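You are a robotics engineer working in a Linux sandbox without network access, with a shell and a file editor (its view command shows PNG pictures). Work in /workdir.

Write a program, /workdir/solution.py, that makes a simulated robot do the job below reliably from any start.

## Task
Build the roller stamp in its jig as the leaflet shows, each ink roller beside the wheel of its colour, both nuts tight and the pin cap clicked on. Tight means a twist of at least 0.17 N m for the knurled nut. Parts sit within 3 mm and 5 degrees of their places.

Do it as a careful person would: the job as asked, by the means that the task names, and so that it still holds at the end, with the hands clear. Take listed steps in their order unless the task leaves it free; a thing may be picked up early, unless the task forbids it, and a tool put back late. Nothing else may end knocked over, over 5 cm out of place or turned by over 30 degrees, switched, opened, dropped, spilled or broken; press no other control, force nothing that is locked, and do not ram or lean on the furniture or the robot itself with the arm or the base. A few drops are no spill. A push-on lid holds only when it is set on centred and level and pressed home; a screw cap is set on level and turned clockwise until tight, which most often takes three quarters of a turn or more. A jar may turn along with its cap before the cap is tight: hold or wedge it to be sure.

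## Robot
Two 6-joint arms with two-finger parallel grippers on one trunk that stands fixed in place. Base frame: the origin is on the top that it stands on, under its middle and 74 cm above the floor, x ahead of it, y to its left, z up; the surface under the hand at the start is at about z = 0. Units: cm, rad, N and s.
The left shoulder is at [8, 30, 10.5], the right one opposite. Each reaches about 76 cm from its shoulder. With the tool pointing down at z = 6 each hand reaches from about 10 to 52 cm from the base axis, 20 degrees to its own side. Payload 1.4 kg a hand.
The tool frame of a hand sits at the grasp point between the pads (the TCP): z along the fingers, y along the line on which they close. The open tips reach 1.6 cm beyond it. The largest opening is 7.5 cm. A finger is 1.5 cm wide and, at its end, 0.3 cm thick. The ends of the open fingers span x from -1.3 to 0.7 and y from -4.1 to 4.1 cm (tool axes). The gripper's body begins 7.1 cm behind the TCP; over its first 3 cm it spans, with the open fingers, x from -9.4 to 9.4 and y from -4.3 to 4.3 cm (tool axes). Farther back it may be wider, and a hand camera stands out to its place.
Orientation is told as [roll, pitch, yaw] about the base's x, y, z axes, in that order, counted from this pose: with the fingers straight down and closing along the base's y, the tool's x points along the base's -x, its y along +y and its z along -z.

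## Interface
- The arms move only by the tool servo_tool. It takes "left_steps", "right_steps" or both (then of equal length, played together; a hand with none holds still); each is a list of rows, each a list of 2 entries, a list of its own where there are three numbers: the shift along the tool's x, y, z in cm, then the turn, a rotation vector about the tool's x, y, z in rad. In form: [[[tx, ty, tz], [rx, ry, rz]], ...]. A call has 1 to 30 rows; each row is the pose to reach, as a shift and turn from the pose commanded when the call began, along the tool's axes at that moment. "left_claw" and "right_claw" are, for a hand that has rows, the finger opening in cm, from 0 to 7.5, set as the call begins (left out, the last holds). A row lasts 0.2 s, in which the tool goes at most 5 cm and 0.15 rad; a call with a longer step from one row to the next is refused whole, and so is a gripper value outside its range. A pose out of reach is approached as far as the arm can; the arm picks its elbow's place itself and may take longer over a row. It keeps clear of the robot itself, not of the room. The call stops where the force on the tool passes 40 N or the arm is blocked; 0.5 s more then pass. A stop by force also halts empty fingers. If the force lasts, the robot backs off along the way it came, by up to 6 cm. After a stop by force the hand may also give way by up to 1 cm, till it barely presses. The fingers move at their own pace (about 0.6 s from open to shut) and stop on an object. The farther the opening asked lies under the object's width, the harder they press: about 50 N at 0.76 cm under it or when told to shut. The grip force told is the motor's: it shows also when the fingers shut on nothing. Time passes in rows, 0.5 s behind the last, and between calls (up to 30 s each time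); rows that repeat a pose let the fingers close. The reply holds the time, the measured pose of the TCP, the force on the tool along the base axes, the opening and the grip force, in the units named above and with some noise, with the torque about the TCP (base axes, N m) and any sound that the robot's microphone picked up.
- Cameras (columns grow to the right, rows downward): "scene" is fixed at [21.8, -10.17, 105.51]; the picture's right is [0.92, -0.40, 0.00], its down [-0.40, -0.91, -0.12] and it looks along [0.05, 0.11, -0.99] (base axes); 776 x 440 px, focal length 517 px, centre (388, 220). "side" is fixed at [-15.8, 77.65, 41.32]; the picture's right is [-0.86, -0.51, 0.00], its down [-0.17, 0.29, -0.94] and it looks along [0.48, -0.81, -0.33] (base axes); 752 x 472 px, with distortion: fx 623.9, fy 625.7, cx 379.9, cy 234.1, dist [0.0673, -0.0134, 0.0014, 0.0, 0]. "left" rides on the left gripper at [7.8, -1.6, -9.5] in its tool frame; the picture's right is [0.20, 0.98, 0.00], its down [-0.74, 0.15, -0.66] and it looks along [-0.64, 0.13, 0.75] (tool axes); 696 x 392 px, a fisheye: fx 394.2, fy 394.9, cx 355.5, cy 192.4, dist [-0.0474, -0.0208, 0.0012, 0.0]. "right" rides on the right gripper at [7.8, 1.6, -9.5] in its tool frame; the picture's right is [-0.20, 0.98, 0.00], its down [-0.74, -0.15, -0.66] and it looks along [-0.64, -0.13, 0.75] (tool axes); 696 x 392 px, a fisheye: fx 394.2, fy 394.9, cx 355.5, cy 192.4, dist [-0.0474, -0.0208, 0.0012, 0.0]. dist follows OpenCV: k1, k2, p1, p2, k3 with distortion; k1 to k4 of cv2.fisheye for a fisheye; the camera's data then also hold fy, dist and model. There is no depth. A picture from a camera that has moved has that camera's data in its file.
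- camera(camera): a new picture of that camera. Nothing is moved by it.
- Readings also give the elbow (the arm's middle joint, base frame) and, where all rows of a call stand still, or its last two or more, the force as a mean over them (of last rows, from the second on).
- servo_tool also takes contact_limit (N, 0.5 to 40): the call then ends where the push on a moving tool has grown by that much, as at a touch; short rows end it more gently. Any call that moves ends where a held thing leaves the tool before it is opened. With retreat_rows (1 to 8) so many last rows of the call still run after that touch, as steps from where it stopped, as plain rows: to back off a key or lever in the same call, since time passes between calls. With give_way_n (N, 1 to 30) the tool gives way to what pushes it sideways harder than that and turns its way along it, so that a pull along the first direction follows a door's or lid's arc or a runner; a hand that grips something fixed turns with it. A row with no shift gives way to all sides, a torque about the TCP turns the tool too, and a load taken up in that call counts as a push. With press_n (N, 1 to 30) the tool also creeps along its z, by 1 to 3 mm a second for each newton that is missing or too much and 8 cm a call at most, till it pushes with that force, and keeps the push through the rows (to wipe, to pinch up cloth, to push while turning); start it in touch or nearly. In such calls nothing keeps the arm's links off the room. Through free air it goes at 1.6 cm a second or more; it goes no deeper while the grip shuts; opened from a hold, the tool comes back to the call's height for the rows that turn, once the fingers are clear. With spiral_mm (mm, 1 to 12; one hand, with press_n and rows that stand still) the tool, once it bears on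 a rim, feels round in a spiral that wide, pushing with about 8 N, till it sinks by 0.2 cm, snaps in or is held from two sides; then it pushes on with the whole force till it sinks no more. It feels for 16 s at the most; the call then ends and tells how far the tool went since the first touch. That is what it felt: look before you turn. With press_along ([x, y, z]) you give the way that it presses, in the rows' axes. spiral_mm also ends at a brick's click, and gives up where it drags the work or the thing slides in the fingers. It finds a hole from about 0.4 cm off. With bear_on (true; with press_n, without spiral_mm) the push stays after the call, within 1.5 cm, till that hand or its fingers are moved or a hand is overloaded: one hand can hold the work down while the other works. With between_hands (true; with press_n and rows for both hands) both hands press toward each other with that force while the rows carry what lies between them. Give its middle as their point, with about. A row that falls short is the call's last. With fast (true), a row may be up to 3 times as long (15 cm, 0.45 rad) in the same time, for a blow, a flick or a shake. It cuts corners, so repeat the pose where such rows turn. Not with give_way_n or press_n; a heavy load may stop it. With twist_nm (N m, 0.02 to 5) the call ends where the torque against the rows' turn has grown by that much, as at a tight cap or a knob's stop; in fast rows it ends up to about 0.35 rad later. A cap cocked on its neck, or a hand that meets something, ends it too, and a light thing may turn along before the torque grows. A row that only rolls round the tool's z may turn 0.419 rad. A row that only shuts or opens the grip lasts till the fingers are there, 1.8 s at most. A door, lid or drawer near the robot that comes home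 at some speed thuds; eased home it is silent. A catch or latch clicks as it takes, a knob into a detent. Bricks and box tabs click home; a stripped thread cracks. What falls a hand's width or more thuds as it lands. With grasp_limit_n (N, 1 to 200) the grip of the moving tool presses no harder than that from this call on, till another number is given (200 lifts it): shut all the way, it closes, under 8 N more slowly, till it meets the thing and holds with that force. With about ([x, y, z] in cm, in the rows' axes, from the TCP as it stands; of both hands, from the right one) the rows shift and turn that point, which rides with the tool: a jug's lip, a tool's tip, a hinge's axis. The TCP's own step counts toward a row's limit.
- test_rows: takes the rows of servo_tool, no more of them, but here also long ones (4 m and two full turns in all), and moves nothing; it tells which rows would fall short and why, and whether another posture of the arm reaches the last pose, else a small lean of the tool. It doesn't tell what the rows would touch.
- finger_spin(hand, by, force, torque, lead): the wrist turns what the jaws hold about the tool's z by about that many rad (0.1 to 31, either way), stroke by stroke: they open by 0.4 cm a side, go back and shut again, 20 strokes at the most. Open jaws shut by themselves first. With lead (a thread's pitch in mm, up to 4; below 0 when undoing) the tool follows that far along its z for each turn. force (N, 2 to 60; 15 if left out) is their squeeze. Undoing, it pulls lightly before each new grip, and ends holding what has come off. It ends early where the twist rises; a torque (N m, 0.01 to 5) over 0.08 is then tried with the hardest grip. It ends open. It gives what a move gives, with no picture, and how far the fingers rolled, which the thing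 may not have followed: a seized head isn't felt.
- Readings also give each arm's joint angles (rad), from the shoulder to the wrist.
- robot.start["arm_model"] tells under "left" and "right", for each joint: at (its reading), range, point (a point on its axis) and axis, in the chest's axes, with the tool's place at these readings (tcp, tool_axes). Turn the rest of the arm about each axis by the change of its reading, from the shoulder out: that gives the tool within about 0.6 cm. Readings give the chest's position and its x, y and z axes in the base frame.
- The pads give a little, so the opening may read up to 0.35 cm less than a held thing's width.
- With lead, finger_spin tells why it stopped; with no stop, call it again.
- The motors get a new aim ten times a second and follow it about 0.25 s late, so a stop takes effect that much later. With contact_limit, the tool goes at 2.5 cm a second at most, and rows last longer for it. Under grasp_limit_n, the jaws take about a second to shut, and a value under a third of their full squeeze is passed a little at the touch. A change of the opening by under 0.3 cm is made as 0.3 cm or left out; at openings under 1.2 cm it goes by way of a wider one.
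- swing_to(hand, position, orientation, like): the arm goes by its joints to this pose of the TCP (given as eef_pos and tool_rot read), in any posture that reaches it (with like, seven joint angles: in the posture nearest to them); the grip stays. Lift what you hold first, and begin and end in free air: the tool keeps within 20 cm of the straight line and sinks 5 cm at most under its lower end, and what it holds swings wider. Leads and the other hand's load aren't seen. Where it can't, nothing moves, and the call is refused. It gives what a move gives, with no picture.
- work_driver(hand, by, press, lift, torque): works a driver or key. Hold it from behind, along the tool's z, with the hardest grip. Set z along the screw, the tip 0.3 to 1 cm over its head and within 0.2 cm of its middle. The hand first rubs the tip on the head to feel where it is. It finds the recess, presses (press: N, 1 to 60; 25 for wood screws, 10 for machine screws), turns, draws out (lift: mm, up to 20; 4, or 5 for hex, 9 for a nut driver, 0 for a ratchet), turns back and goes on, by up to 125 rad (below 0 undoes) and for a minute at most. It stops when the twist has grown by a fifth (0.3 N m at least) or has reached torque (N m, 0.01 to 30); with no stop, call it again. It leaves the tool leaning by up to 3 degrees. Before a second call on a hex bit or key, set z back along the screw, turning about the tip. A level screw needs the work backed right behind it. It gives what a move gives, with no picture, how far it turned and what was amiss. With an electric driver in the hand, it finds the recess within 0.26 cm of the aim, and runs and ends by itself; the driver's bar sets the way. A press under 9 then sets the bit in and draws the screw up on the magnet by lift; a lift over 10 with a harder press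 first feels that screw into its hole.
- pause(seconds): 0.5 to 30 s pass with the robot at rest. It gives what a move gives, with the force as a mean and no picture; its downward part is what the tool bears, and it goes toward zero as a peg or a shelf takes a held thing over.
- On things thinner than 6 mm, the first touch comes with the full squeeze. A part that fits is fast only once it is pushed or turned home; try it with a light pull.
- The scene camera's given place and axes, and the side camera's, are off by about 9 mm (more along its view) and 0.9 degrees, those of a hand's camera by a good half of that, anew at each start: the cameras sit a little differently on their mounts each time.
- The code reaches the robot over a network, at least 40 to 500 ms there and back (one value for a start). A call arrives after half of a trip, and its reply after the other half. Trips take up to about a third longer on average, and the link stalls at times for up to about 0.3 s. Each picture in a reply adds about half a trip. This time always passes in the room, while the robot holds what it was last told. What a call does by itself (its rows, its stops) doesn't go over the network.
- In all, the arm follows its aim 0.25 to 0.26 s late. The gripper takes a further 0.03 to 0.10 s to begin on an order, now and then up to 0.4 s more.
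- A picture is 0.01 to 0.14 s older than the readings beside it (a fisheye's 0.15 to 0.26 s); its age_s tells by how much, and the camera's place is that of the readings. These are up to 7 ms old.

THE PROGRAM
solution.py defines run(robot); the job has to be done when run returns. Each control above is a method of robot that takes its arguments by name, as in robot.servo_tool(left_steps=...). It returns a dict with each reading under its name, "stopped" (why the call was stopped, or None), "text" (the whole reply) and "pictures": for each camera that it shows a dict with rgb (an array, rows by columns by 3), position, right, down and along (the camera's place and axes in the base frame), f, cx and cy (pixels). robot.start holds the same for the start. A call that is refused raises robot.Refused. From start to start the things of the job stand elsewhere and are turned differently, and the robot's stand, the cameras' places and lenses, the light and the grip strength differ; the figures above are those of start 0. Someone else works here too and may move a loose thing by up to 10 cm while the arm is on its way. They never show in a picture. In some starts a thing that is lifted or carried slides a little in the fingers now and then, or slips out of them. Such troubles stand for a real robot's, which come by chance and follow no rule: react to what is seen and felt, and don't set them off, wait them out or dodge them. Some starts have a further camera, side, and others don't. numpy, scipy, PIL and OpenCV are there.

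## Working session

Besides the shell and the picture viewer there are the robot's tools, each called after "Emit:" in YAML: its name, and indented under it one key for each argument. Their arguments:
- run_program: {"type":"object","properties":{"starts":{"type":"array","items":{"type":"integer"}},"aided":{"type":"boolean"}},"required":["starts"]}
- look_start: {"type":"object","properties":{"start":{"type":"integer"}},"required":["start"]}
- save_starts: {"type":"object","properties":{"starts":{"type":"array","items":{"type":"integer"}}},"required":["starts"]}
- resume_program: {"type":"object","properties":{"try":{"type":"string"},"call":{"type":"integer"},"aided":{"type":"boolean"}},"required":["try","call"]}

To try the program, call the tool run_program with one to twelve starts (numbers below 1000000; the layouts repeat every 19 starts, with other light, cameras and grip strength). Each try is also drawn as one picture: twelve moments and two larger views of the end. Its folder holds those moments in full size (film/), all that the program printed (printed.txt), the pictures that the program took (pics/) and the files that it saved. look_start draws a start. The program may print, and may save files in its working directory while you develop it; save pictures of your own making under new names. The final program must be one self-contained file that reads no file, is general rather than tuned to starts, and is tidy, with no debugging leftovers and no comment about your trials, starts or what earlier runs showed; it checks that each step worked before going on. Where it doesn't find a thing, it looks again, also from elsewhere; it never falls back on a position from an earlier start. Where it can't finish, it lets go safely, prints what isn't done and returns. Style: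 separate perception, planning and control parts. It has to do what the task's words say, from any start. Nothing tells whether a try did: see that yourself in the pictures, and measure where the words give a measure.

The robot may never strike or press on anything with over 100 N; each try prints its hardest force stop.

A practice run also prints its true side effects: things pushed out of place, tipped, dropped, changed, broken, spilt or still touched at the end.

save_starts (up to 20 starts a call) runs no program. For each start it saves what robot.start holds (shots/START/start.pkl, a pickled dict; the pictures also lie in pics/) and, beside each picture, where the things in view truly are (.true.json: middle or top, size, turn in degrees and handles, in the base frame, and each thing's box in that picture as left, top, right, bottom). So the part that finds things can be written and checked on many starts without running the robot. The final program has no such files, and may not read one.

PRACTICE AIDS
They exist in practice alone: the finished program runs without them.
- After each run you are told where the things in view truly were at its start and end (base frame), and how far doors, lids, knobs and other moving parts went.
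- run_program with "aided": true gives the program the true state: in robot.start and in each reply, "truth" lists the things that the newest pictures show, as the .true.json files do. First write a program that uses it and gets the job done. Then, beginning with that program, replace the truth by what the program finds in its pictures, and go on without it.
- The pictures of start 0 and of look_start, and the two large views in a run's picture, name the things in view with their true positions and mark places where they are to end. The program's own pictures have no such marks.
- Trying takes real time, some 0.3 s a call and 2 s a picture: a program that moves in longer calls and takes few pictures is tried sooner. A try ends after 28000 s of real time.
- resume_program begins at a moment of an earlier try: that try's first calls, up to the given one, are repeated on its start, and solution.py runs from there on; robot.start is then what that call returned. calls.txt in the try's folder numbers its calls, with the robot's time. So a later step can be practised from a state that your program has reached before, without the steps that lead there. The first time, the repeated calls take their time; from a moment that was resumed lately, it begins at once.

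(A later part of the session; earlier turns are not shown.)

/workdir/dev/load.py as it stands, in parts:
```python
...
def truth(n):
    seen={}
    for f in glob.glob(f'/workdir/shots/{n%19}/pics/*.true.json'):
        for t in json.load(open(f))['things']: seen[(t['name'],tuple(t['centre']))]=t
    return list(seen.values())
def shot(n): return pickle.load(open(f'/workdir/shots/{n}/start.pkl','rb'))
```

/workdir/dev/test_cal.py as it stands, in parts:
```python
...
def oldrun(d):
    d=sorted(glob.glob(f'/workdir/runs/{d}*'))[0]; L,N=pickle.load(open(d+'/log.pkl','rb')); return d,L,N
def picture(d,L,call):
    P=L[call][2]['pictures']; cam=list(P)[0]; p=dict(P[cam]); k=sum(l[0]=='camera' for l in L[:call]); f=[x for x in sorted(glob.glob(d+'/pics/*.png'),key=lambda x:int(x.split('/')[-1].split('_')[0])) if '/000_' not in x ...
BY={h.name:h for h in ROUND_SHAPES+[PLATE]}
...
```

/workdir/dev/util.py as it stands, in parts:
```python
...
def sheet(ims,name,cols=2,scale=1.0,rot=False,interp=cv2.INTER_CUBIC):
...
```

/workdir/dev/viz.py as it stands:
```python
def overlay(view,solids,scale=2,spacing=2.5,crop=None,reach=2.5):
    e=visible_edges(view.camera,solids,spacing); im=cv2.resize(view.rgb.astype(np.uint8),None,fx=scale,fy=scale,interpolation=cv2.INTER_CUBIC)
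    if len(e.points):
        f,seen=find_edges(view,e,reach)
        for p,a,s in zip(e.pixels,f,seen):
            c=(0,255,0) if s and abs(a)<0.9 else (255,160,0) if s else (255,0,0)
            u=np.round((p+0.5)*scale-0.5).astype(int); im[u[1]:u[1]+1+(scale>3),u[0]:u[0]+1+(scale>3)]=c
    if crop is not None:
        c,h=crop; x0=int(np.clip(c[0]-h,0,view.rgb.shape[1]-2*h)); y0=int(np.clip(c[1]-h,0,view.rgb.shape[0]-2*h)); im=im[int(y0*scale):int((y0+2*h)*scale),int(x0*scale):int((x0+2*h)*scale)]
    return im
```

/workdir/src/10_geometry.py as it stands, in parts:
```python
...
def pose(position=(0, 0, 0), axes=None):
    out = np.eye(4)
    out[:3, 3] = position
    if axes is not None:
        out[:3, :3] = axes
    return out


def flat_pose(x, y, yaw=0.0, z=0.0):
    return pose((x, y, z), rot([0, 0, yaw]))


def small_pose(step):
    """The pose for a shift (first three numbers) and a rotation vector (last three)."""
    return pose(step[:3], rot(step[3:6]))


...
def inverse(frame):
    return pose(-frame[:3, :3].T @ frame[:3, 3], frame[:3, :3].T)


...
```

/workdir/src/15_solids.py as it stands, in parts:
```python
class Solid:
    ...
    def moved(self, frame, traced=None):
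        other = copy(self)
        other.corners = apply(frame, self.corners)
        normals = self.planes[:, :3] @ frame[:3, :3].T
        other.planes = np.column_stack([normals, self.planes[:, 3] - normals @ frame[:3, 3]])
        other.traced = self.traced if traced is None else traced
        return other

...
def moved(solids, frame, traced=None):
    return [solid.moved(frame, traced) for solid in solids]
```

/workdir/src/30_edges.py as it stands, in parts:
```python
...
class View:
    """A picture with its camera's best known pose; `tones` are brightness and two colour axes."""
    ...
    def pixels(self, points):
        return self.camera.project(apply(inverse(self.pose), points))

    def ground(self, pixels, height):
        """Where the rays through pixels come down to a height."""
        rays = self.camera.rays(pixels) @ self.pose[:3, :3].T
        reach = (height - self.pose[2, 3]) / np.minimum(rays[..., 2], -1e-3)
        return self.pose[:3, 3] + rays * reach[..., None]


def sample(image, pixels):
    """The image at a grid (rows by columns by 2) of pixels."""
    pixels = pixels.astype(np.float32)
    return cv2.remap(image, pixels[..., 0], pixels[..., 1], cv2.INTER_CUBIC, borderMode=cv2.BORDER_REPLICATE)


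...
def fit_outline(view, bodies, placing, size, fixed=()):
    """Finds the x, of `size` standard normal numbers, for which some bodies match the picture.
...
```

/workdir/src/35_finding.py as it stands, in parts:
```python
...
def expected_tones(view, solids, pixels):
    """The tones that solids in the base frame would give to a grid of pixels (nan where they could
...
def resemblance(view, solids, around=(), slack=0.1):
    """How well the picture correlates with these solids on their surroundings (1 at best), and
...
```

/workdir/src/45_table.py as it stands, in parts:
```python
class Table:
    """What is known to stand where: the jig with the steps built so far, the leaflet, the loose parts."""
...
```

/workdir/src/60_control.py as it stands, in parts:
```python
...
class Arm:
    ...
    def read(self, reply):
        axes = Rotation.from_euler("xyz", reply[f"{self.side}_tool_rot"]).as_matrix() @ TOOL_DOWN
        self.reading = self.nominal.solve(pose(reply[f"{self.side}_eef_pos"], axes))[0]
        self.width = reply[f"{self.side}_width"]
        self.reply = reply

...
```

```bash
cd /workdir && cat dev/test_find.py dev/test_cal.py dev/show.py dev/load.py dev/test_plan.py; cat dev/src_old/40*.py; ls runs
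```

```text
exec(open('/workdir/dev/test_cal.py').read().split("ims=[]")[0])
def name(t): return t['name'].replace(' picture','').replace(' ink','').replace(' ring','').replace('wooden ','')
ims=[]
for a in sys.argv[1:]:
    t0=time.time()
    if '_' in a: d,L,N=oldrun(a); n=int(a.split('start')[1]); v=View(picture(d,L,[i for i,l in enumerate(L) if l[1].get('camera')=='scene'][0]))
    else: n=int(a); v=View(shot(n)['pictures']['scene'])
    tr=truth(n); pl=np.array([t['centre'] for t in tr if t['name']=='side plate'][0]); J=flat_pose(*(pl[:2]-[10,4]))
    jig=find_jig(v)
    if jig is None: print(n,'no jig'); continue
    sg=np.array([1,1,1.5,.016,.016,.016]); fit=fit_outline(v,[Table.BOARD+Table.FRAME],lambda x:[inverse(v.pose@small_pose(x*sg))@J],6); v.pose=v.pose@small_pose(fit.x*sg)
    t1=time.time(); lf,ls=find_leaflet(v,J); t2=time.time()
    around=moved(Table.BOARD+Table.FRAME,J,False)+[leaflet_solid().moved(lf)]+stand_solids()
    P=find_plate(v,around); t3=time.time()
    if P: around+=moved(PLATE.solids,P[0].pose)
    S=find_round_parts(v,ROUND_SHAPES,around); t4=time.time()
    out=[];good=[]
    for s in S:
        d=[np.linalg.norm(s.pose[:2,3]-t['centre'][:2]) for t in tr if name(t)==s.shape.name]
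        if d and min(d)<1.5: good.append((s.shape.name[:6],round(s.score,2),round(min(d),1)))
        else: out.append('%s(%.0f,%.0f)%.0f'%(s.shape.name[:3],*s.pose[:2,3],100*s.score))
    miss=[name(t) for t in tr if 'plate' not in t['name'] and not any(s.shape.name==name(t) and np.linalg.norm(s.pose[:2,3]-t['centre'][:2])<1.5 for s in S)]
    print(n,'%.2f'%fit.support,'L%.1f,%.1f,%.2f:%.2f'%(*(lf-J)[:2,3],heading(lf),ls),'P',*['%.1f:%.2f'%(np.linalg.norm(p.pose[:2,3]-pl[:2]),p.score) for p in P[:2]],'|',*min(good,key=lambda g:g[1])[:2],max(g[2] for g in good),miss or '',*out)
    im=v.rgb.astype(np.uint8)
    for u in v.pixels(apply(lf,leaflet_lines()[0])): cv2.circle(im,tuple(u.astype(int).tolist()),2,(255,0,0),-1)
    ims.append(im)
print(t1-t0,t2-t1,t3-t2,t4-t3); sheet(ims,'/tmp/a.png',5,0.4)
exec(open('/workdir/dev/load.py').read()); exec(open('/workdir/dev/viz.py').read()); import time
def oldrun(d):
    d=sorted(glob.glob(f'/workdir/runs/{d}*'))[0]; L,N=pickle.load(open(d+'/log.pkl','rb')); return d,L,N
def picture(d,L,call):
    P=L[call][2]['pictures']; cam=list(P)[0]; p=dict(P[cam]); k=sum(l[0]=='camera' for l in L[:call]); f=[x for x in sorted(glob.glob(d+'/pics/*.png'),key=lambda x:int(x.split('/')[-1].split('_')[0])) if '/000_' not in x][k]; p['rgb']=cv2.imread(f)[:,:,::-1].copy(); return p
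BY={h.name:h for h in ROUND_SHAPES+[PLATE]}
ims=[]
for run in sys.argv[1:]:
    d,L,N=oldrun(run); cal=Calibration(L[0][2]); T=Table(cal); sv=View(picture(d,L,7)); j=find_jig(sv); cal.expect_jig(j); print(run,end=' ')
    ns=[n for n in N if n['tag']=='jig']; T.loose=[Sighting(BY[a],b,1) for a,b in ns[-1]['loose']]; T.leaflet=flat_pose(j[0,3]+16,j[1,3])
    for n in ns:
        v=View(picture(d,L,n['call'])); v.side,v.width,v.joints=n['side'],n['width'],n['joints']; cal.place(v); t0=time.time()
        a=cal.learn_mount(v); f=cal.last; t1=time.time()
        fixed=moved(finger_solids(v.width),inverse(cal.mount(v.side)))+moved(T.fixtures()+T.hulls(),inverse(v.pose))
        b=cal.learn_jig(v,T.BOARD,T.stamp(),fixed,0.6); g=cal.last
        print('%d %.2f %.0f/%d %.2f %.0f'%(a,f.support,f.x@f.x,b,g.support,g.x@g.x),end=' | ')
        ims.append(overlay(v,moved(finger_solids(v.width,True),inverse(cal.mount(v.side)))+moved(T.BOARD,inverse(v.pose)@cal.jig())+moved(T.stamp(),inverse(v.pose)@cal.frame()),1))
    print('%.1f %.1f'%(t1-t0,time.time()-t1),cal.state[:6])
sheet(ims[:8],'/tmp/a.png',2)
exec(open('/workdir/dev/load.py').read()); exec(open('/workdir/dev/viz.py').read())
def loadrun(d):
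    d=sorted(glob.glob(f'/workdir/runs/{d}*'))[0] if not d.startswith('/') else d
    L,N=pickle.load(open(d+'/log.pkl','rb')); c=[n for n in N if n['tag']=='check']
    if c: L[0]=(L[0][0],L[0][1],c[0]['data']['start'])
    return d,L,N
def picture(d,L,call,cam=None):
    P=L[call][2]['pictures']; cam=cam or list(P)[0]; p=dict(P[cam]); k=sum(l[0]=='camera' for l in L[:call]); f=[x for x in sorted(glob.glob(d+'/pics/*.png'),key=lambda x:int(x.split('/')[-1].split('_')[0])) if '/000_' not in x][k] if call else f'{d}/pics/000_{cam}.png'; assert f.endswith(cam+'.png'); p['rgb']=cv2.imread(f)[:,:,::-1].copy(); return p
BY={h.name:h for h in ROUND_SHAPES+[PLATE]}
def restore(d,L,n):
    """view, calibration and table as they were at a note"""
    cal=Calibration(L[0][2]); cal.state=n['state'].copy(); T=Table(cal); T.built=leaflet_steps()[:n['built']]
    T.loose=[Sighting(BY[a],b,1) for a,b in n['loose']]
    v=View(picture(d,L,n['call'])); v.side,v.width,v.joints,v.pose=n['side'],n['width'],n['joints'],n['pose']
    return v,cal,T
def drawn(d,L,n,scale=1,crop=None):
    v,cal,T=restore(d,L,n); S=moved(finger_solids(v.width,True),inverse(cal.mount(v.side)))+moved(T.stamp(),inverse(v.pose)@cal.jig)
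    if n['shape']: S+=moved(BY[n['shape']].solids,inverse(cal.mount(v.side))@n['held'])
    if n.get('found') is not None: S+=moved(BY[n['name']].solids,inverse(v.pose)@n['found'])
    im=overlay(v,S,scale,crop=crop); im=np.ascontiguousarray(im); cv2.putText(im,f"{n['call']} {n['tag']}",(5,18),0,0.6,(255,0,255),2); return im
if __name__=='__main__':
    d,L,N=loadrun(sys.argv[1]); sel=sys.argv[2].split(','); mode=sys.argv[3] if len(sys.argv)>3 else 'full'
    ns={n['call']:n for n in N if 'state' in n and (n['tag'] in sel or str(n['call']) in sel)}
    if mode=='full': sheet([drawn(d,L,n) for n in ns.values()],'/tmp/a.png',2)
    else:
        h=int(mode); sheet([drawn(d,L,n,180/h,((350,170),h)) for n in ns.values()],'/tmp/a.png',4)
import glob,sys
sys.path.insert(0,'/workdir/dev')
from util import *
for _f in sorted(glob.glob('/workdir/src/*.py')): exec(compile(open(_f).read(),_f,'exec'))
np.set_printoptions(precision=3,suppress=True,linewidth=200)
def truth(n):
    seen={}
    for f in glob.glob(f'/workdir/shots/{n%19}/pics/*.true.json'):
        for t in json.load(open(f))['things']: seen[(t['name'],tuple(t['centre']))]=t
    return list(seen.values())
def shot(n): return pickle.load(open(f'/workdir/shots/{n}/start.pkl','rb'))
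exec(open('/workdir/dev/load.py').read()); import time
def name(t): return t['name'].replace(' picture','').replace(' ink','').replace(' ring','').replace('wooden ','')
def world(n):
    s=shot(n); tr=truth(n); v=View(s['pictures']['scene']); pl=np.array([t['centre'] for t in tr if t['name']=='side plate'][0])
    cal=Calibration(s); cal.state[:2]=pl[:2]-[10,4]; T=Table(cal)
    T.leaflet=flat_pose(pl[0]+5.5,pl[1]); T.bars=flat_pose(*pl[:2]); by={h.name:h for h in ROUND_SHAPES+[PLATE]}
    T.loose=[Sighting(by[name(t)],flat_pose(*t['centre'][:2],0,PLATE_REST if 'plate' in t['name'] else 0),1) for t in tr]
    j=find_jig(v); sh=np.r_[cal.state[:2]-j[:2,3],0]
    for h,c in ((NUT,2),(CAP,1)): T.loose+=[p._replace(pose=shifted(p.pose,sh)) for p in find_round_parts(v,[NUT,SPACER,CAP],moved(T.JIG,j)+T.STAND+[T.LEAFLET.moved(shifted(T.leaflet,-sh))]) if p.shape is h][:c]
    return cal,T
if __name__=='__main__':
  for n in map(int,sys.argv[1:]):
    cal,T=world(n); print('layout',n,cal.state[:2])
    for st in leaflet_steps():
        t0=time.time(); parts=[p for p in T.loose if p.shape is st.shape]
        if not parts: print('  no',st.shape.name); T.built.append(st); continue
        p=parts[0]; ob=T.obstacles(p); line=''
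        for d in SIDES:
            line+=' | '+d[0]
            for tilt in TILTS:
                pk=plan_picks(cal.kinematics(d),d,tilt,p,ob); pc=plan_places(cal.kinematics(d),d,tilt,st,cal.jig,ob)
                line+=' %4s/%-9s'%('%.1f'%pk[0].cost if pk else '-', '%.1f,%.1f'%(pc[0].cost,pc[0].release-st.seat) if pc else '-')
        print('%-9s'%st.shape.name[:9],'%3.0f %3.0f'%tuple(p.pose[:2,3]),line,'%.1f'%(time.time()-t0))
        T.loose=[q for q in T.loose if q is not p]; T.built.append(st)
# ======================================================================================
# Perception: where the jig, the hands and their cameras truly are
# ======================================================================================

SIDES = ("left", "right")


class Calibration:
    """A Kalman filter over the jig's pose, the errors of both arms, and the part last looked at."""

    # An arm's errors, as expected and how far they may be off: offsets of its joints that last, offsets
    # that hold only near the present posture, its camera's mount, its stand, and its joints' sag.
    EXPECTED = np.array([np.zeros(6)] * 4 + [[0, 0.008, 0.005, 0.01, 0.02, 0]])
    SPREAD = np.array([[0.012, 0.015, 0.015, 0.02, 0.02, 0.03], [0.0015, 0.0015, 0.002, 0.002, 0.002, 0.0025],
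                       [0.4, 0.4, 0.6, 0.006, 0.006, 0.006], [0.4, 0.4, 0.25, 0.01, 0.012, 0.001],
                       [0.001, 0.008, 0.008, 0.01, 0.015, 0.001]])

    def __init__(self, start):
        self.nominal = {side: Kinematics(start, side) for side in SIDES}
        self.state = np.r_[np.zeros(3), np.tile(self.EXPECTED.ravel(), 2), np.zeros(3)]
        self.spread = np.diag(np.r_[3.0, 3.0, 0.08, np.tile(self.SPREAD.ravel(), 2), np.ones(3)] ** 2)
        self.posture = {side: np.zeros(6) for side in SIDES}

    @staticmethod
    def slots(side):
        return 3 + 30 * SIDES.index(side) + np.arange(30).reshape(5, 6)

    @property
    def jig(self):
        return flat_pose(*self.state[:3])

    def errors(self, side, state):
        return (self.state if state is None else state)[self.slots(side)]

    def kinematics(self, side, state=None):
        return self.nominal[side].displaced(self.errors(side, state)[3])

    def offsets(self, side, joints, state=None):
        lasting, local, _, _, sag = self.errors(side, state)
        return lasting + local + sag * self.nominal[side].loads(joints)

    def mount(self, side, state=None):
        return camera_mount(side) @ small_pose(self.errors(side, state)[2])

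    def camera(self, view, state=None):
        joints = view.joints + self.offsets(view.side, view.joints, state)
        return self.kinematics(view.side, state).forward(joints) @ self.mount(view.side, state)

    def place(self, view):
        """Gives a hand's new picture its pose; the further the arm has moved, the less local offsets hold."""
        local = self.slots(view.side)[1]
        kept = 0.9 * np.exp(-np.linalg.norm(view.joints - self.posture[view.side]) / 0.4)
        self.posture[view.side] = view.joints
        self.state[local] *= kept
        self.spread[local] *= kept
        self.spread[:, local] *= kept
        self.spread[local, local] += (1 - kept ** 2) * self.SPREAD[1] ** 2
        view.pose = self.camera(view)

    def learn(self, view, solids, camera_at, reaches, least, fixed=(), guesses=(None,)):
        """Fits solids to a picture, given the camera's pose among them as a function of the state."""
        camera = camera_at(self.state)
        slope = jacobian(lambda state: pose_step(camera, camera_at(state)), self.state)
        spread = slope @ self.spread @ slope.T + np.diag([0.01] * 3 + [0.0007] * 3) ** 2
        fits = []
        for guess in guesses:
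            fits.append(fit_outline(view, solids, lambda x: inverse(camera @ small_pose(x)), spread, reaches, fixed, guess))
            if fits[-1].support > least + 0.15:
                break
        fit = self.last = max(fits, key=lambda fit: fit.support)
        prior = np.linalg.inv(spread)
        if fit.support < least or fit.x @ prior @ fit.x > 60:
            return False
        gain = self.spread @ slope.T @ prior
        self.state = self.state + gain @ fit.x
        self.spread = self.spread - gain @ (spread - np.linalg.inv(prior + fit.information)) @ gain.T
        view.pose = self.camera(view)
        return True

    def learn_mount(self, view):
        guesses = [np.r_[x, y, np.zeros(4)] for x, y in product((0.0, 0.6, -0.6), repeat=2)]
        return self.learn(view, finger_solids(view.width, True), lambda state: self.mount(view.side, state),
                          (24, 12, 6, 3, 2), 0.7, guesses=guesses)

    def learn_jig(self, view, solids, fixed, rough=None):
        """`rough` is where the jig seems to be in this picture, if it may be far from where it's expected."""
        guess = None if rough is None else pose_step(view.pose, self.jig @ inverse(rough) @ view.pose)
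        return self.learn(view, solids, lambda state: inverse(flat_pose(*state[:3])) @ self.camera(view, state),
                          (5, 2.5, 2) if rough is None else (12, 8, 5, 3, 2), 0.5, fixed, [guess])

    def learn_part(self, view, part, fixed):
        """The exact pose of a part that was sighted roughly; None if its outline isn't there."""
        height = part.pose[2, 3]
        self.state[-3:] = *part.pose[:2, 3], heading(part.pose)
        self.spread[-3:], self.spread[:, -3:] = 0.0, 0.0
        self.spread[-3:, -3:] = np.diag([2.0, 2.0, 0.1 if part.shape is PLATE else 0.001]) ** 2
        if self.learn(view, part.shape.solids, lambda state: inverse(flat_pose(*state[-3:], height)) @ self.camera(view, state),
                      (8, 4, 2.5, 2), 0.55, fixed):
            return flat_pose(*self.state[-3:], height)
        return None

    def fit_held(self, view, shape, held, fixed):
        """The pose of a part in the tool's axes, where it's expected at `held`; None if it isn't there."""
        pinch = held @ pose(UP * (shape.pinch + 0.4))

        def at(x):
            return pinch @ small_pose(x) @ inverse(pinch) @ held

        spread = np.diag([0.2, 0.04, 0.12, 0.008, 0.04, 0.008]) ** 2
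        mount = inverse(self.mount(view.side))
        fit = self.last = fit_outline(view, shape.solids, lambda x: mount @ at(x), spread, (10, 5, 2.5, 2), fixed)
        return at(fit.x) if fit.support > 0.45 else None
002_start15
003_start15
004_start15
005_start15
005_start4
006_start15
007_start15
007_start4
008_start15
009_start15
010_start0
010_start1
010_start15
010_start2
011_start15
012_start15
013_start15
014_start15
```

View /workdir/start0/pics/000_scene.png

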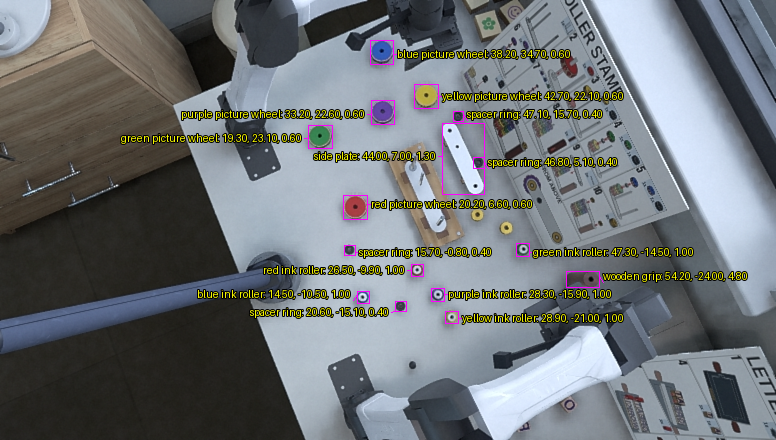

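```bash
cd /workdir && cat dev/viz.py dev/util.py; python dev/test_find.py $(seq 0 18) 010_start0 010_start1 010_start2 010_start15; ls runs/010_start15 runs/010_start15/film; cat runs/010_start15/printed.txt | cut -c1-250 | head -60
```

```text
def overlay(view,solids,scale=2,spacing=2.5,crop=None,reach=2.5):
    e=visible_edges(view.camera,solids,spacing); im=cv2.resize(view.rgb.astype(np.uint8),None,fx=scale,fy=scale,interpolation=cv2.INTER_CUBIC)
    if len(e.points):
        f,seen=find_edges(view,e,reach)
        for p,a,s in zip(e.pixels,f,seen):
            c=(0,255,0) if s and abs(a)<0.9 else (255,160,0) if s else (255,0,0)
            u=np.round((p+0.5)*scale-0.5).astype(int); im[u[1]:u[1]+1+(scale>3),u[0]:u[0]+1+(scale>3)]=c
    if crop is not None:
        c,h=crop; x0=int(np.clip(c[0]-h,0,view.rgb.shape[1]-2*h)); y0=int(np.clip(c[1]-h,0,view.rgb.shape[0]-2*h)); im=im[int(y0*scale):int((y0+2*h)*scale),int(x0*scale):int((x0+2*h)*scale)]
    return im
import pickle, cv2, numpy as np, glob, json
def loadlog(d):
    L=pickle.load(open(d+'/log.pkl','rb'))
    for r in L:
        for c,p in r['pictures'].items():
            p['rgb']=cv2.imdecode(p['rgb'],1)[:,:,::-1].copy()
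    return L
def sheet(ims,name,cols=2,scale=1.0,rot=False,interp=cv2.INTER_CUBIC):
    ims=[np.ascontiguousarray(i[::-1,::-1]) if rot else i for i in ims]
    ims=[cv2.resize(i,None,fx=scale,fy=scale,interpolation=interp) for i in ims]
    h=max(i.shape[0] for i in ims); w=max(i.shape[1] for i in ims)
    rows=(len(ims)+cols-1)//cols
    out=np.zeros((rows*h,cols*w,3),np.uint8)
    for k,i in enumerate(ims):
        if i.ndim==2: i=np.dstack([i]*3)
        out[k//cols*h:k//cols*h+i.shape[0],k%cols*w:k%cols*w+i.shape[1]]=i
    cv2.imwrite(name,out[:,:,::-1])
0 0.95 L16.2,-0.0,0.00:0.39 P 0.0:1.00 | grip 0.63 0.3  pin(18,-27)95 nut(42,-5)92 nut(46,-9)90 pin(67,-61)70 pin(53,33)69 pin(45,39)68 pin(13,52)65 spa(54,37)62 gre(61,31)61
1 0.91 L17.4,-2.8,0.02:0.41 P 0.0:1.00 | purple 0.71 0.3 ['spacer', 'spacer', 'grip'] pin(24,-21)95 nut(46,-4)80 nut(47,-13)78 pin(20,-1)66 red(30,-0)66 gre(61,31)63 pin(57,34)63 pin(61,49)62 spa(45,-29)60
2 0.86 L16.2,-0.0,0.00:0.42 P 0.1:1.00 49.4:0.51 | purple 0.69 0.8 ['spacer'] pin(17,-23)93 nut(47,-15)73 pin(43,29)72 nut(47,-5)71 pin(60,-32)68 spa(48,-30)67 pin(27,-48)66 pin(42,12)64 spa(55,-56)62
3 0.91 L15.3,-0.0,0.06:0.36 P 0.0:1.00 | grip 0.73 0.3  pin(35,-30)95 nut(43,-18)82 nut(44,-6)77 pin(61,32)75 pin(62,-33)74 spa(50,-30)66 pin(56,38)62 pin(58,-40)61
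4 0.91 L16.2,-0.0,0.02:0.42 P 0.0:1.00 | grip 0.69 0.3  nut(41,-9)91 nut(45,-15)90 pin(11,-16)88 red(30,-39)63 pin(2,42)60
5 0.89 L15.9,0.8,0.00:0.41 P 0.0:1.00 | spacer 0.74 0.1 ['blue wheel', 'grip'] pin(13,-24)91 nut(42,-18)81 nut(43,-4)73 pin(57,31)62 spa(46,-29)61
6 0.86 L16.8,0.8,-0.02:0.40 P 0.0:1.00 27.0:0.46 | grip 0.64 0.5  pin(28,-22)94 nut(40,-5)77 nut(48,-8)71 pin(69,-59)62
7 0.92 L17.1,-2.0,0.02:0.42 P 0.0:1.00 | grip 0.65 0.3  pin(11,-14)94 nut(48,-13)85 nut(45,-5)83 red(20,-4)66 spa(49,-27)61 pin(59,34)61
8 0.95 L16.2,-0.4,-0.06:0.42 P 0.1:0.98 | blue r 0.66 0.3 ['spacer', 'spacer', 'grip'] pin(4,-11)96 nut(41,-16)95 nut(39,-11)93 gre(56,26)65
9 0.96 L16.2,-0.0,0.00:0.40 P 0.1:1.00 | grip 0.71 0.3 ['spacer'] pin(27,-26)95 nut(43,-5)90 nut(45,-16)88 red(42,-27)65 gre(61,31)60
10 0.96 L16.2,-0.0,0.00:0.43 P 0.0:1.00 | yellow 0.69 0.6 ['blue wheel'] nut(42,0)92 nut(46,-5)90 pin(27,-24)89 spa(57,39)68 red(30,-34)65 gre(61,36)61
11 0.95 L16.8,-1.6,-0.02:0.35 P 0.0:0.95 | purple 0.67 1.4 ['yellow wheel', 'spacer'] pin(24,-16)94 nut(47,5)94 nut(48,-0)92 pin(69,-58)77 pin(69,-48)69 pin(48,39)64 pin(66,-52)64 red(30,-29)62 spa(19,54)61
12 0.88 L17.1,-0.0,-0.02:0.44 P 0.0:1.00 | purple 0.67 0.4 ['blue wheel'] nut(42,-5)90 nut(47,-6)87 pin(15,-24)85 pin(8,38)84 red(30,-39)73 spa(20,-51)60
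13 0.51 L14.7,-1.6,-0.02:0.32 P | green  0.61 0.3 ['spacer'] pin(8,3)93 nut(45,4)93 nut(45,14)92 pin(3,36)75 red(62,58)71 red(30,-19)70 gre(61,51)65 pin(10,70)64 red(15,11)61
14 0.94 L17.1,-1.2,-0.02:0.39 P 0.0:1.00 36.3:0.46 | purple 0.66 0.3 ['blue wheel'] pin(21,-17)95 nut(42,-22)89 nut(49,-2)78 spa(19,-51)63 gre(61,26)63 pin(58,-37)61 red(62,33)61 pin(51,36)60
15 0.95 L16.5,-2.0,0.00:0.41 P 0.1:1.00 | grip 0.64 0.3  pin(23,-17)95 nut(44,-14)74 nut(45,-8)72 spa(38,-54)67 spa(61,42)61
16 0.93 L16.2,-0.0,0.00:0.42 P 0.1:1.00 | grip 0.66 0.4 ['spacer'] pin(22,-13)96 nut(44,-15)91 nut(41,-5)88 gre(61,31)68 pin(51,37)65 pin(11,46)63 red(35,-37)62 pin(57,31)61
17 0.95 L16.2,-4.8,0.06:0.40 P 0.0:1.00 | grip 0.74 0.4  nut(40,-22)92 nut(40,-11)91 pin(15,-14)85 gre(56,26)63
18 0.95 L17.1,0.4,0.00:0.38 P 0.1:1.00 | purple 0.67 0.4 ['spacer', 'spacer', 'purple wheel'] pin(24,-0)94 pin(68,-57)74 pin(8,-39)73 nut(47,5)72 pin(68,-27)70 red(44,-54)70 gri(29,-9)69 nut(48,23)67 red(62,68)62 spa(46,-28)60
0 0.96 L16.2,-0.0,0.00:0.39 P 0.0:1.00 | purple 0.67 0.3  pin(18,-27)95 nut(42,-5)91 nut(46,-9)89 pin(67,-61)69 gri(29,-39)68 gre(61,31)62
1 0.91 L17.4,-2.8,0.02:0.41 P 0.0:1.00 | grip 0.66 0.9 ['spacer'] pin(24,-21)95 nut(46,-4)80 nut(47,-13)78 red(30,-39)70 red(62,38)69 gre(61,31)62
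2 0.84 L16.2,-0.0,0.00:0.42 P 0.0:1.00 63.9:0.46 | grip 0.75 0.3  pin(17,-23)92 nut(47,-15)73 nut(47,-5)72 red(30,-39)68 red(62,38)60
15 0.95 L16.5,-2.0,0.00:0.41 P 0.1:1.00 | green  0.79 0.4  pin(23,-17)95 nut(44,-14)75 nut(45,-7)74 spa(38,-54)67 red(62,39)60
0.9930779933929443 1.9669466018676758 0.18844389915466309 0.8954627513885498
runs/010_start15:
calls.txt
film
film.png
log.pkl
pics
printed.txt
solution.py

runs/010_start15/film:
00_0s.png
01_35s.png
02_60s.png
03_99s.png
04_140s.png
05_178s.png
06_255s.png
07_318s.png
08_440s.png
09_617s.png
10_686s.png
11_802s.png
mount True 0.97/289
mount True 0.71/310
[('pin c', 21, -15, 0.95), ('space', 18, -10, 0.93), ('space', 15, -5, 0.93), ('space', 17, 2, 0.93), ('space', 25, 0, 0.93), ('nut', 54, -14, 0.77), ('nut', 42, -11, 0.76), ('nut', 44, -5, 0.74), ('space', 7, -19, 0.71), ('space', 36, -52, 0.71), ('
jig 1 0.86/630 jig 1 0.86/778 jig 1 0.93/594 jig 1 0.86/650 jig 1 0.89/781 jig 1 0.96/573 jig 1 0.84/814 jig 1 0.86/699 
0 red wheel l 0.0 -0.17 1.40 3.4 t 47  0.85/139  0.78/157 err [-0.04  0.    0.01] w 4.64 1 0.83/175
  hov 1 0.89/174 1 0.90/317 [-0.05  0.02  0.  ] k 2 [ 0.05 -0.02  0.46]-> [ 0.    0.   -1.23]  down [-0.06 -0.12 -0.08]   {}
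1 spacer l 0.0 0.52 1.40 1.9 t 127  1.00/59  1.00/65 err [-0.11  0.05  0.09] w 1.76 1 0.93/44
  hov 1 0.88/40 1 0.89/275 [-0.01  0.02 -0.04] k 0 [0.04 0.   0.51]-> [-0.02 -0.06 -1.19]  down [-0.09 -0.08 -0.05]   {}
2 yellow wheel l 0.0 1.40 1.40 1.9 t 164  0.98/142  0.96/156 err [-0.28 -0.07  0.  ] w 4.66 1 0.87/172
  hov 1 0.82/172 1 0.91/249 [-0.03  0.   -0.02] k 0 [-0.06  0.04  0.32]-> [-0.04 -0.12 -1.12]  down [-0.06 -0.06 -0.05]   {}
3 spacer l 0.0 -2.97 1.40 0.0 t 200  1.00/57  1.00/65 err [-0.07  0.15  0.12] w 1.76 1 1.00/44
  hov 1 0.93/42 1 0.86/241 [-0.03  0.   -0.04] k 0 [ 0.04 -0.04  0.38]-> [ 0.01 -0.08 -1.12]  down [-0.1  -0.12  0.02]   {}
4 green wheel l 0.0 -0.17 1.40 0.0 t 259  0.96/139  0.93/157 err [-0.05  0.01 -0.01] w 4.72 1 0.83/174
  hov 1 0.85/174 1 0.89/239 [-0.02 -0.   -0.02] k 1 [ 0.02 -0.02  0.35]-> [-0.07 -0.13 -1.16]  down [-0.04 -0.05 -0.05]   {}
5 spacer l 0.0 0.52 1.40 0.0 t 306  1.00/58  1.00/65 err [-0.06 -0.12  0.1 ] w 1.97 1 0.88/58
  hov 1 0.90/58 1 0.89/218 [-0.02  0.02 -0.03] k 0 [0.02 0.05 0.54]-> [ 0.   -0.06 -1.17]  down [-0.08 -0.03 -0.05]   {}
6 blue wheel l 0.0 1.75 1.40 0.0 t 345  0.97/145  0.90/157 err [-0.04 -0.1   0.03] w 4.64 1 0.85/173
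  hov 1 0.84/173 1 0.94/201 [-0.02  0.02 -0.02] k 0 [-0.01  0.01  0.35]-> [ 0.05 -0.04 -1.1 ]  down [-0.03 -0.06  0.02]   {}
7 spacer l 0.0 -2.79 1.40 0.0 t 379  1.00/57  1.00/65 err [-0.23  0.15  0.05] w 1.95 1 0.93/60
  hov 1 0.91/57 1 0.88/169 [-0.01  0.02 -0.03] k 0 [ 0.05 -0.03  0.46]-> [-0.03  0.04 -1.23]  down [-0.09 -0.12 -0.01]   {}
8 purple wheel l 0.0 0.70 1.40 0.0 t 433  0.94/139  0.90/156 err [ 0.05 -0.09  0.03] w 4.77 1 0.89/173
  hov 1 0.86/174 1 0.84/167 [-0.04 -0.03 -0.03] k 0 [-0.02  0.02  0.41]-> [-0.06 -0.09 -1.24]  down [-0.05 -0.13  0.03]   {}
9 red roller r 0.6 -0.70 1.57 2.7 t 470  0.88/104  0.91/99 err [ 0.03 -0.11 -0.02] w 2.29 1 0.74/111
  hov 1 0.72/106 1 0.71/133 [0.07 0.05 0.07] k 2 [-0.03  0.    0.38]-> [-0.06  0.03 -1.12]  down [-0.18  0.04 -0.11]   {}
10 yellow roller r 0.6 0.35 1.57 0.7 t 478  0.97/101  0.90/98 err [-0.06  0.12 -0.04] w 2.31 1 0.87/67
  hov 1 0.59/101 1 0.79/154 [-0.03 -0.01 -0.  ] k 0 [0.01 0.03 0.34]-> [-0.09 -0.07 -1.11]  down [-0.13  0.01 -0.02]   {}
11 green roller r 0.6 1.22 1.57 0.0 t 478  0.81/103  0.86/93 err [-0.1   0.13  0.  ] w 2.25 1 0.79/84
  hov 1 0.71/104 1 0.69/135 [-0.03  0.01  0.01] k 0 [0.02 0.05 0.43]-> [-0.07 -0.03 -1.15]  down [-0.15  0.02 -0.06]   {}
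12 blue roller r 0.6 2.62 1.57 0.0 t 478  0.97/69  0.88/59 err [-0.07 -0.13 -0.04] w 2.29 1 0.69/52
  hov 1 0.70/100 1 0.76/125 [-0.05 -0.   -0.01] k 2 [-0.1 -0.   0.2]-> [-0.05 -0.02 -0.77]  down [-0.08  0.04  0.05]   {}
13 purple roller l 0.32 -1.05 -1.57 0.6 t 478  0.98/99  0.89/112 err [-0.01  0.06  0.15] w 2.27 1 0.87/87
  hov 1 0.88/85 1 0.87/342 [-0.02  0.01  0.01] k 0 [ 0.03 -0.02  0.39]-> [-0.04 -0.06 -1.17]  down [ 0.03 -0.01  0.02]   {}
14 grip r 0.45 0.17 0.70 0.0 t 707  not seen grip 0.89/292
  not seen grip 0.51/176
 err [-0.06 -0.01 -0.04] w 2.83 1 0.56/215
  hov 1 0.63/76 1 0.82/28 [-0.07  0.02 -0.03] k 1 [ 0.05 -0.01  0.39]-> [-0.13  0.08 -1.24]  down [-0.05  0.09  0.34]   {}
15 side plate l 0.2 -1.57 -1.57 0.0 t 713  0.84/92  0.78/165 err [ 0.02 -0.06  0.11] w 3.07 1 0.72/169
  hov 1 0.75/183 1 0.88/137 [-0.01 -0.01  0.01] k 1 [-0.05  0.    0.38]-> [ 0.   -0.08 -1.05]  down [0.06 0.03 0.09]   {}
```

```bash
cd /workdir && cat > /tmp/v.py <<'E'
exec(open('/workdir/dev/test_cal.py').read().split("ims=[]")[0])
ims=[]
for a in ['010_start1','010_start2']:
    d,L,N=oldrun(a); v=View(picture(d,L,[i for i,l in enumerate(L) if l[1].get('camera')=='scene'][0])); ims.append(v.rgb.astype(np.uint8))
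sheet(ims,'/tmp/a.png',1,1.8)
E
python /tmp/v.py
```

```text
(no output)
```

View /tmp/a.png

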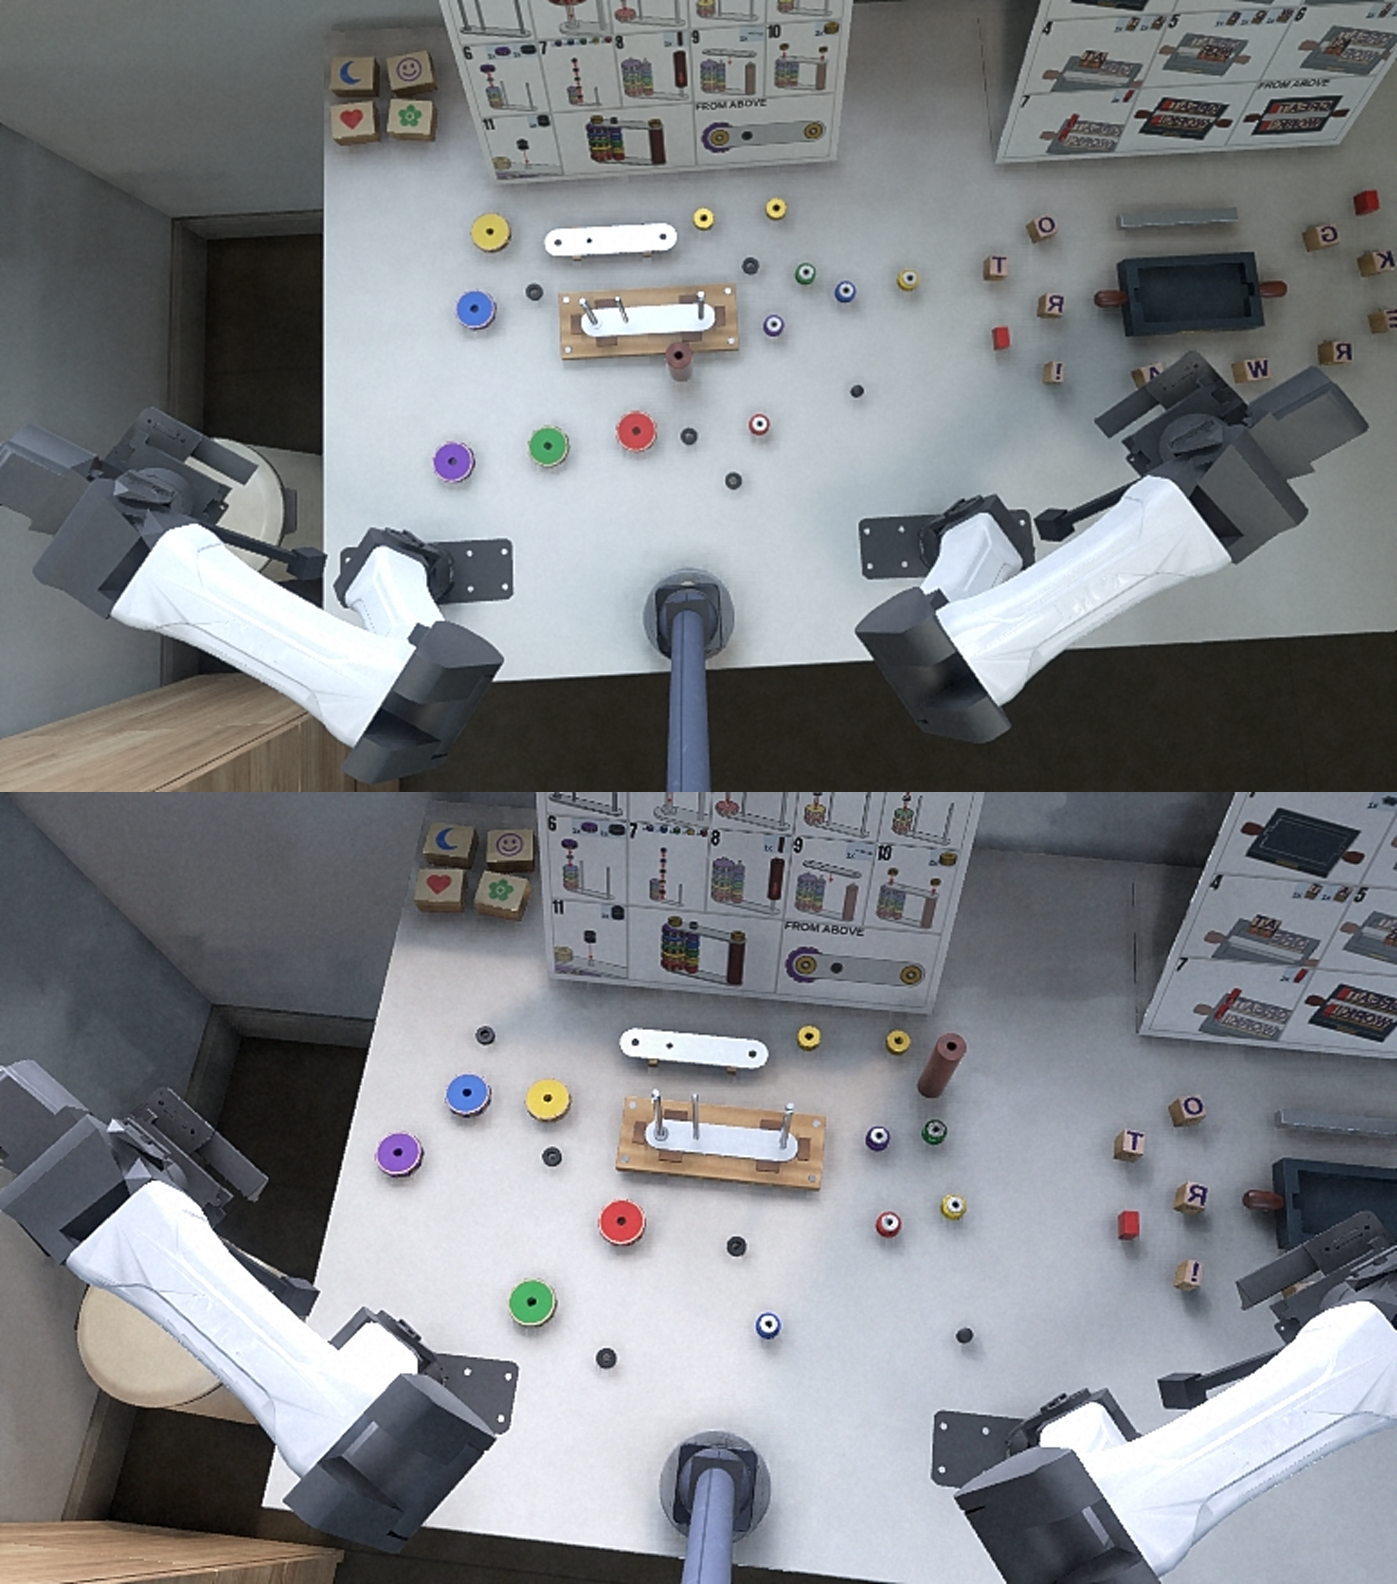

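```bash
cd /workdir && cat > /tmp/v.py <<'E'
exec(open('/workdir/dev/test_cal.py').read().split("ims=[]")[0])
def name(t): return t['name'].replace(' picture','').replace(' ink','').replace(' ring','').replace('wooden ','')
def torgb(t):
    g=t[...,0]-(t[...,1]-t[...,2])/3; L=np.dstack([g+t[...,1],g,g-t[...,2]]); return np.clip(np.exp(L)*170-12,0,255).astype(np.uint8)
ims=[]
for n in [0,1,2,4,6,7,10,11]:
    v=View(shot(n)['pictures']['scene'])
    tr=truth(n); pl=np.array([t['centre'] for t in tr if t['name']=='side plate'][0]); J=flat_pose(*(pl[:2]-[10,4]))
    sg=np.array([1,1,1.5,.016,.016,.016]); fit=fit_outline(v,[Table.BOARD+Table.FRAME],lambda x:[inverse(v.pose@small_pose(x*sg))@J],6); v.pose=v.pose@small_pose(fit.x*sg)
    around=moved(Table.BOARD+Table.FRAME,J,False)
    for nm in ('grip','purple roller','green roller','yellow roller','spacer'):
        t=[t for t in tr if name(t)==nm]
        if not t: ims+=[np.zeros((104,104,3),np.uint8)]*2; continue
        sh=BY[nm]; p=np.array(t[0]['centre']); 
        for k in range(3):
            sc,s=resemblance(v,moved(sh.solids,flat_pose(*p[:2])),around,0.16/(k+1)); p=v.ground(v.pixels(p)+s,p[2])
        solids=moved(sh.solids,flat_pose(*p[:2]))
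        corners = v.pixels(np.vstack([solid.corners for solid in solids])); low, high = corners.min(0), corners.max(0); size = (high - low).min()
        xs, ys = np.linspace(low - 0.2 * size - 1, high + 0.2 * size + 1, 26).T; pixels = np.stack(np.meshgrid(xs, ys), -1)
        e,hit=expected_tones(v,[*solids,*around],pixels); a=sample(v.tones,pixels)
        for q in (a,np.nan_to_num(e)):
            im=cv2.resize(torgb(q),(104,104),interpolation=cv2.INTER_NEAREST); ims.append(im)
        cv2.putText(im,'%.2f'%sc,(2,14),0,0.5,(255,0,0),1)
sheet(ims,'/tmp/a.png',10,1.2)
E
python /tmp/v.py
```

```text
(no output)
```

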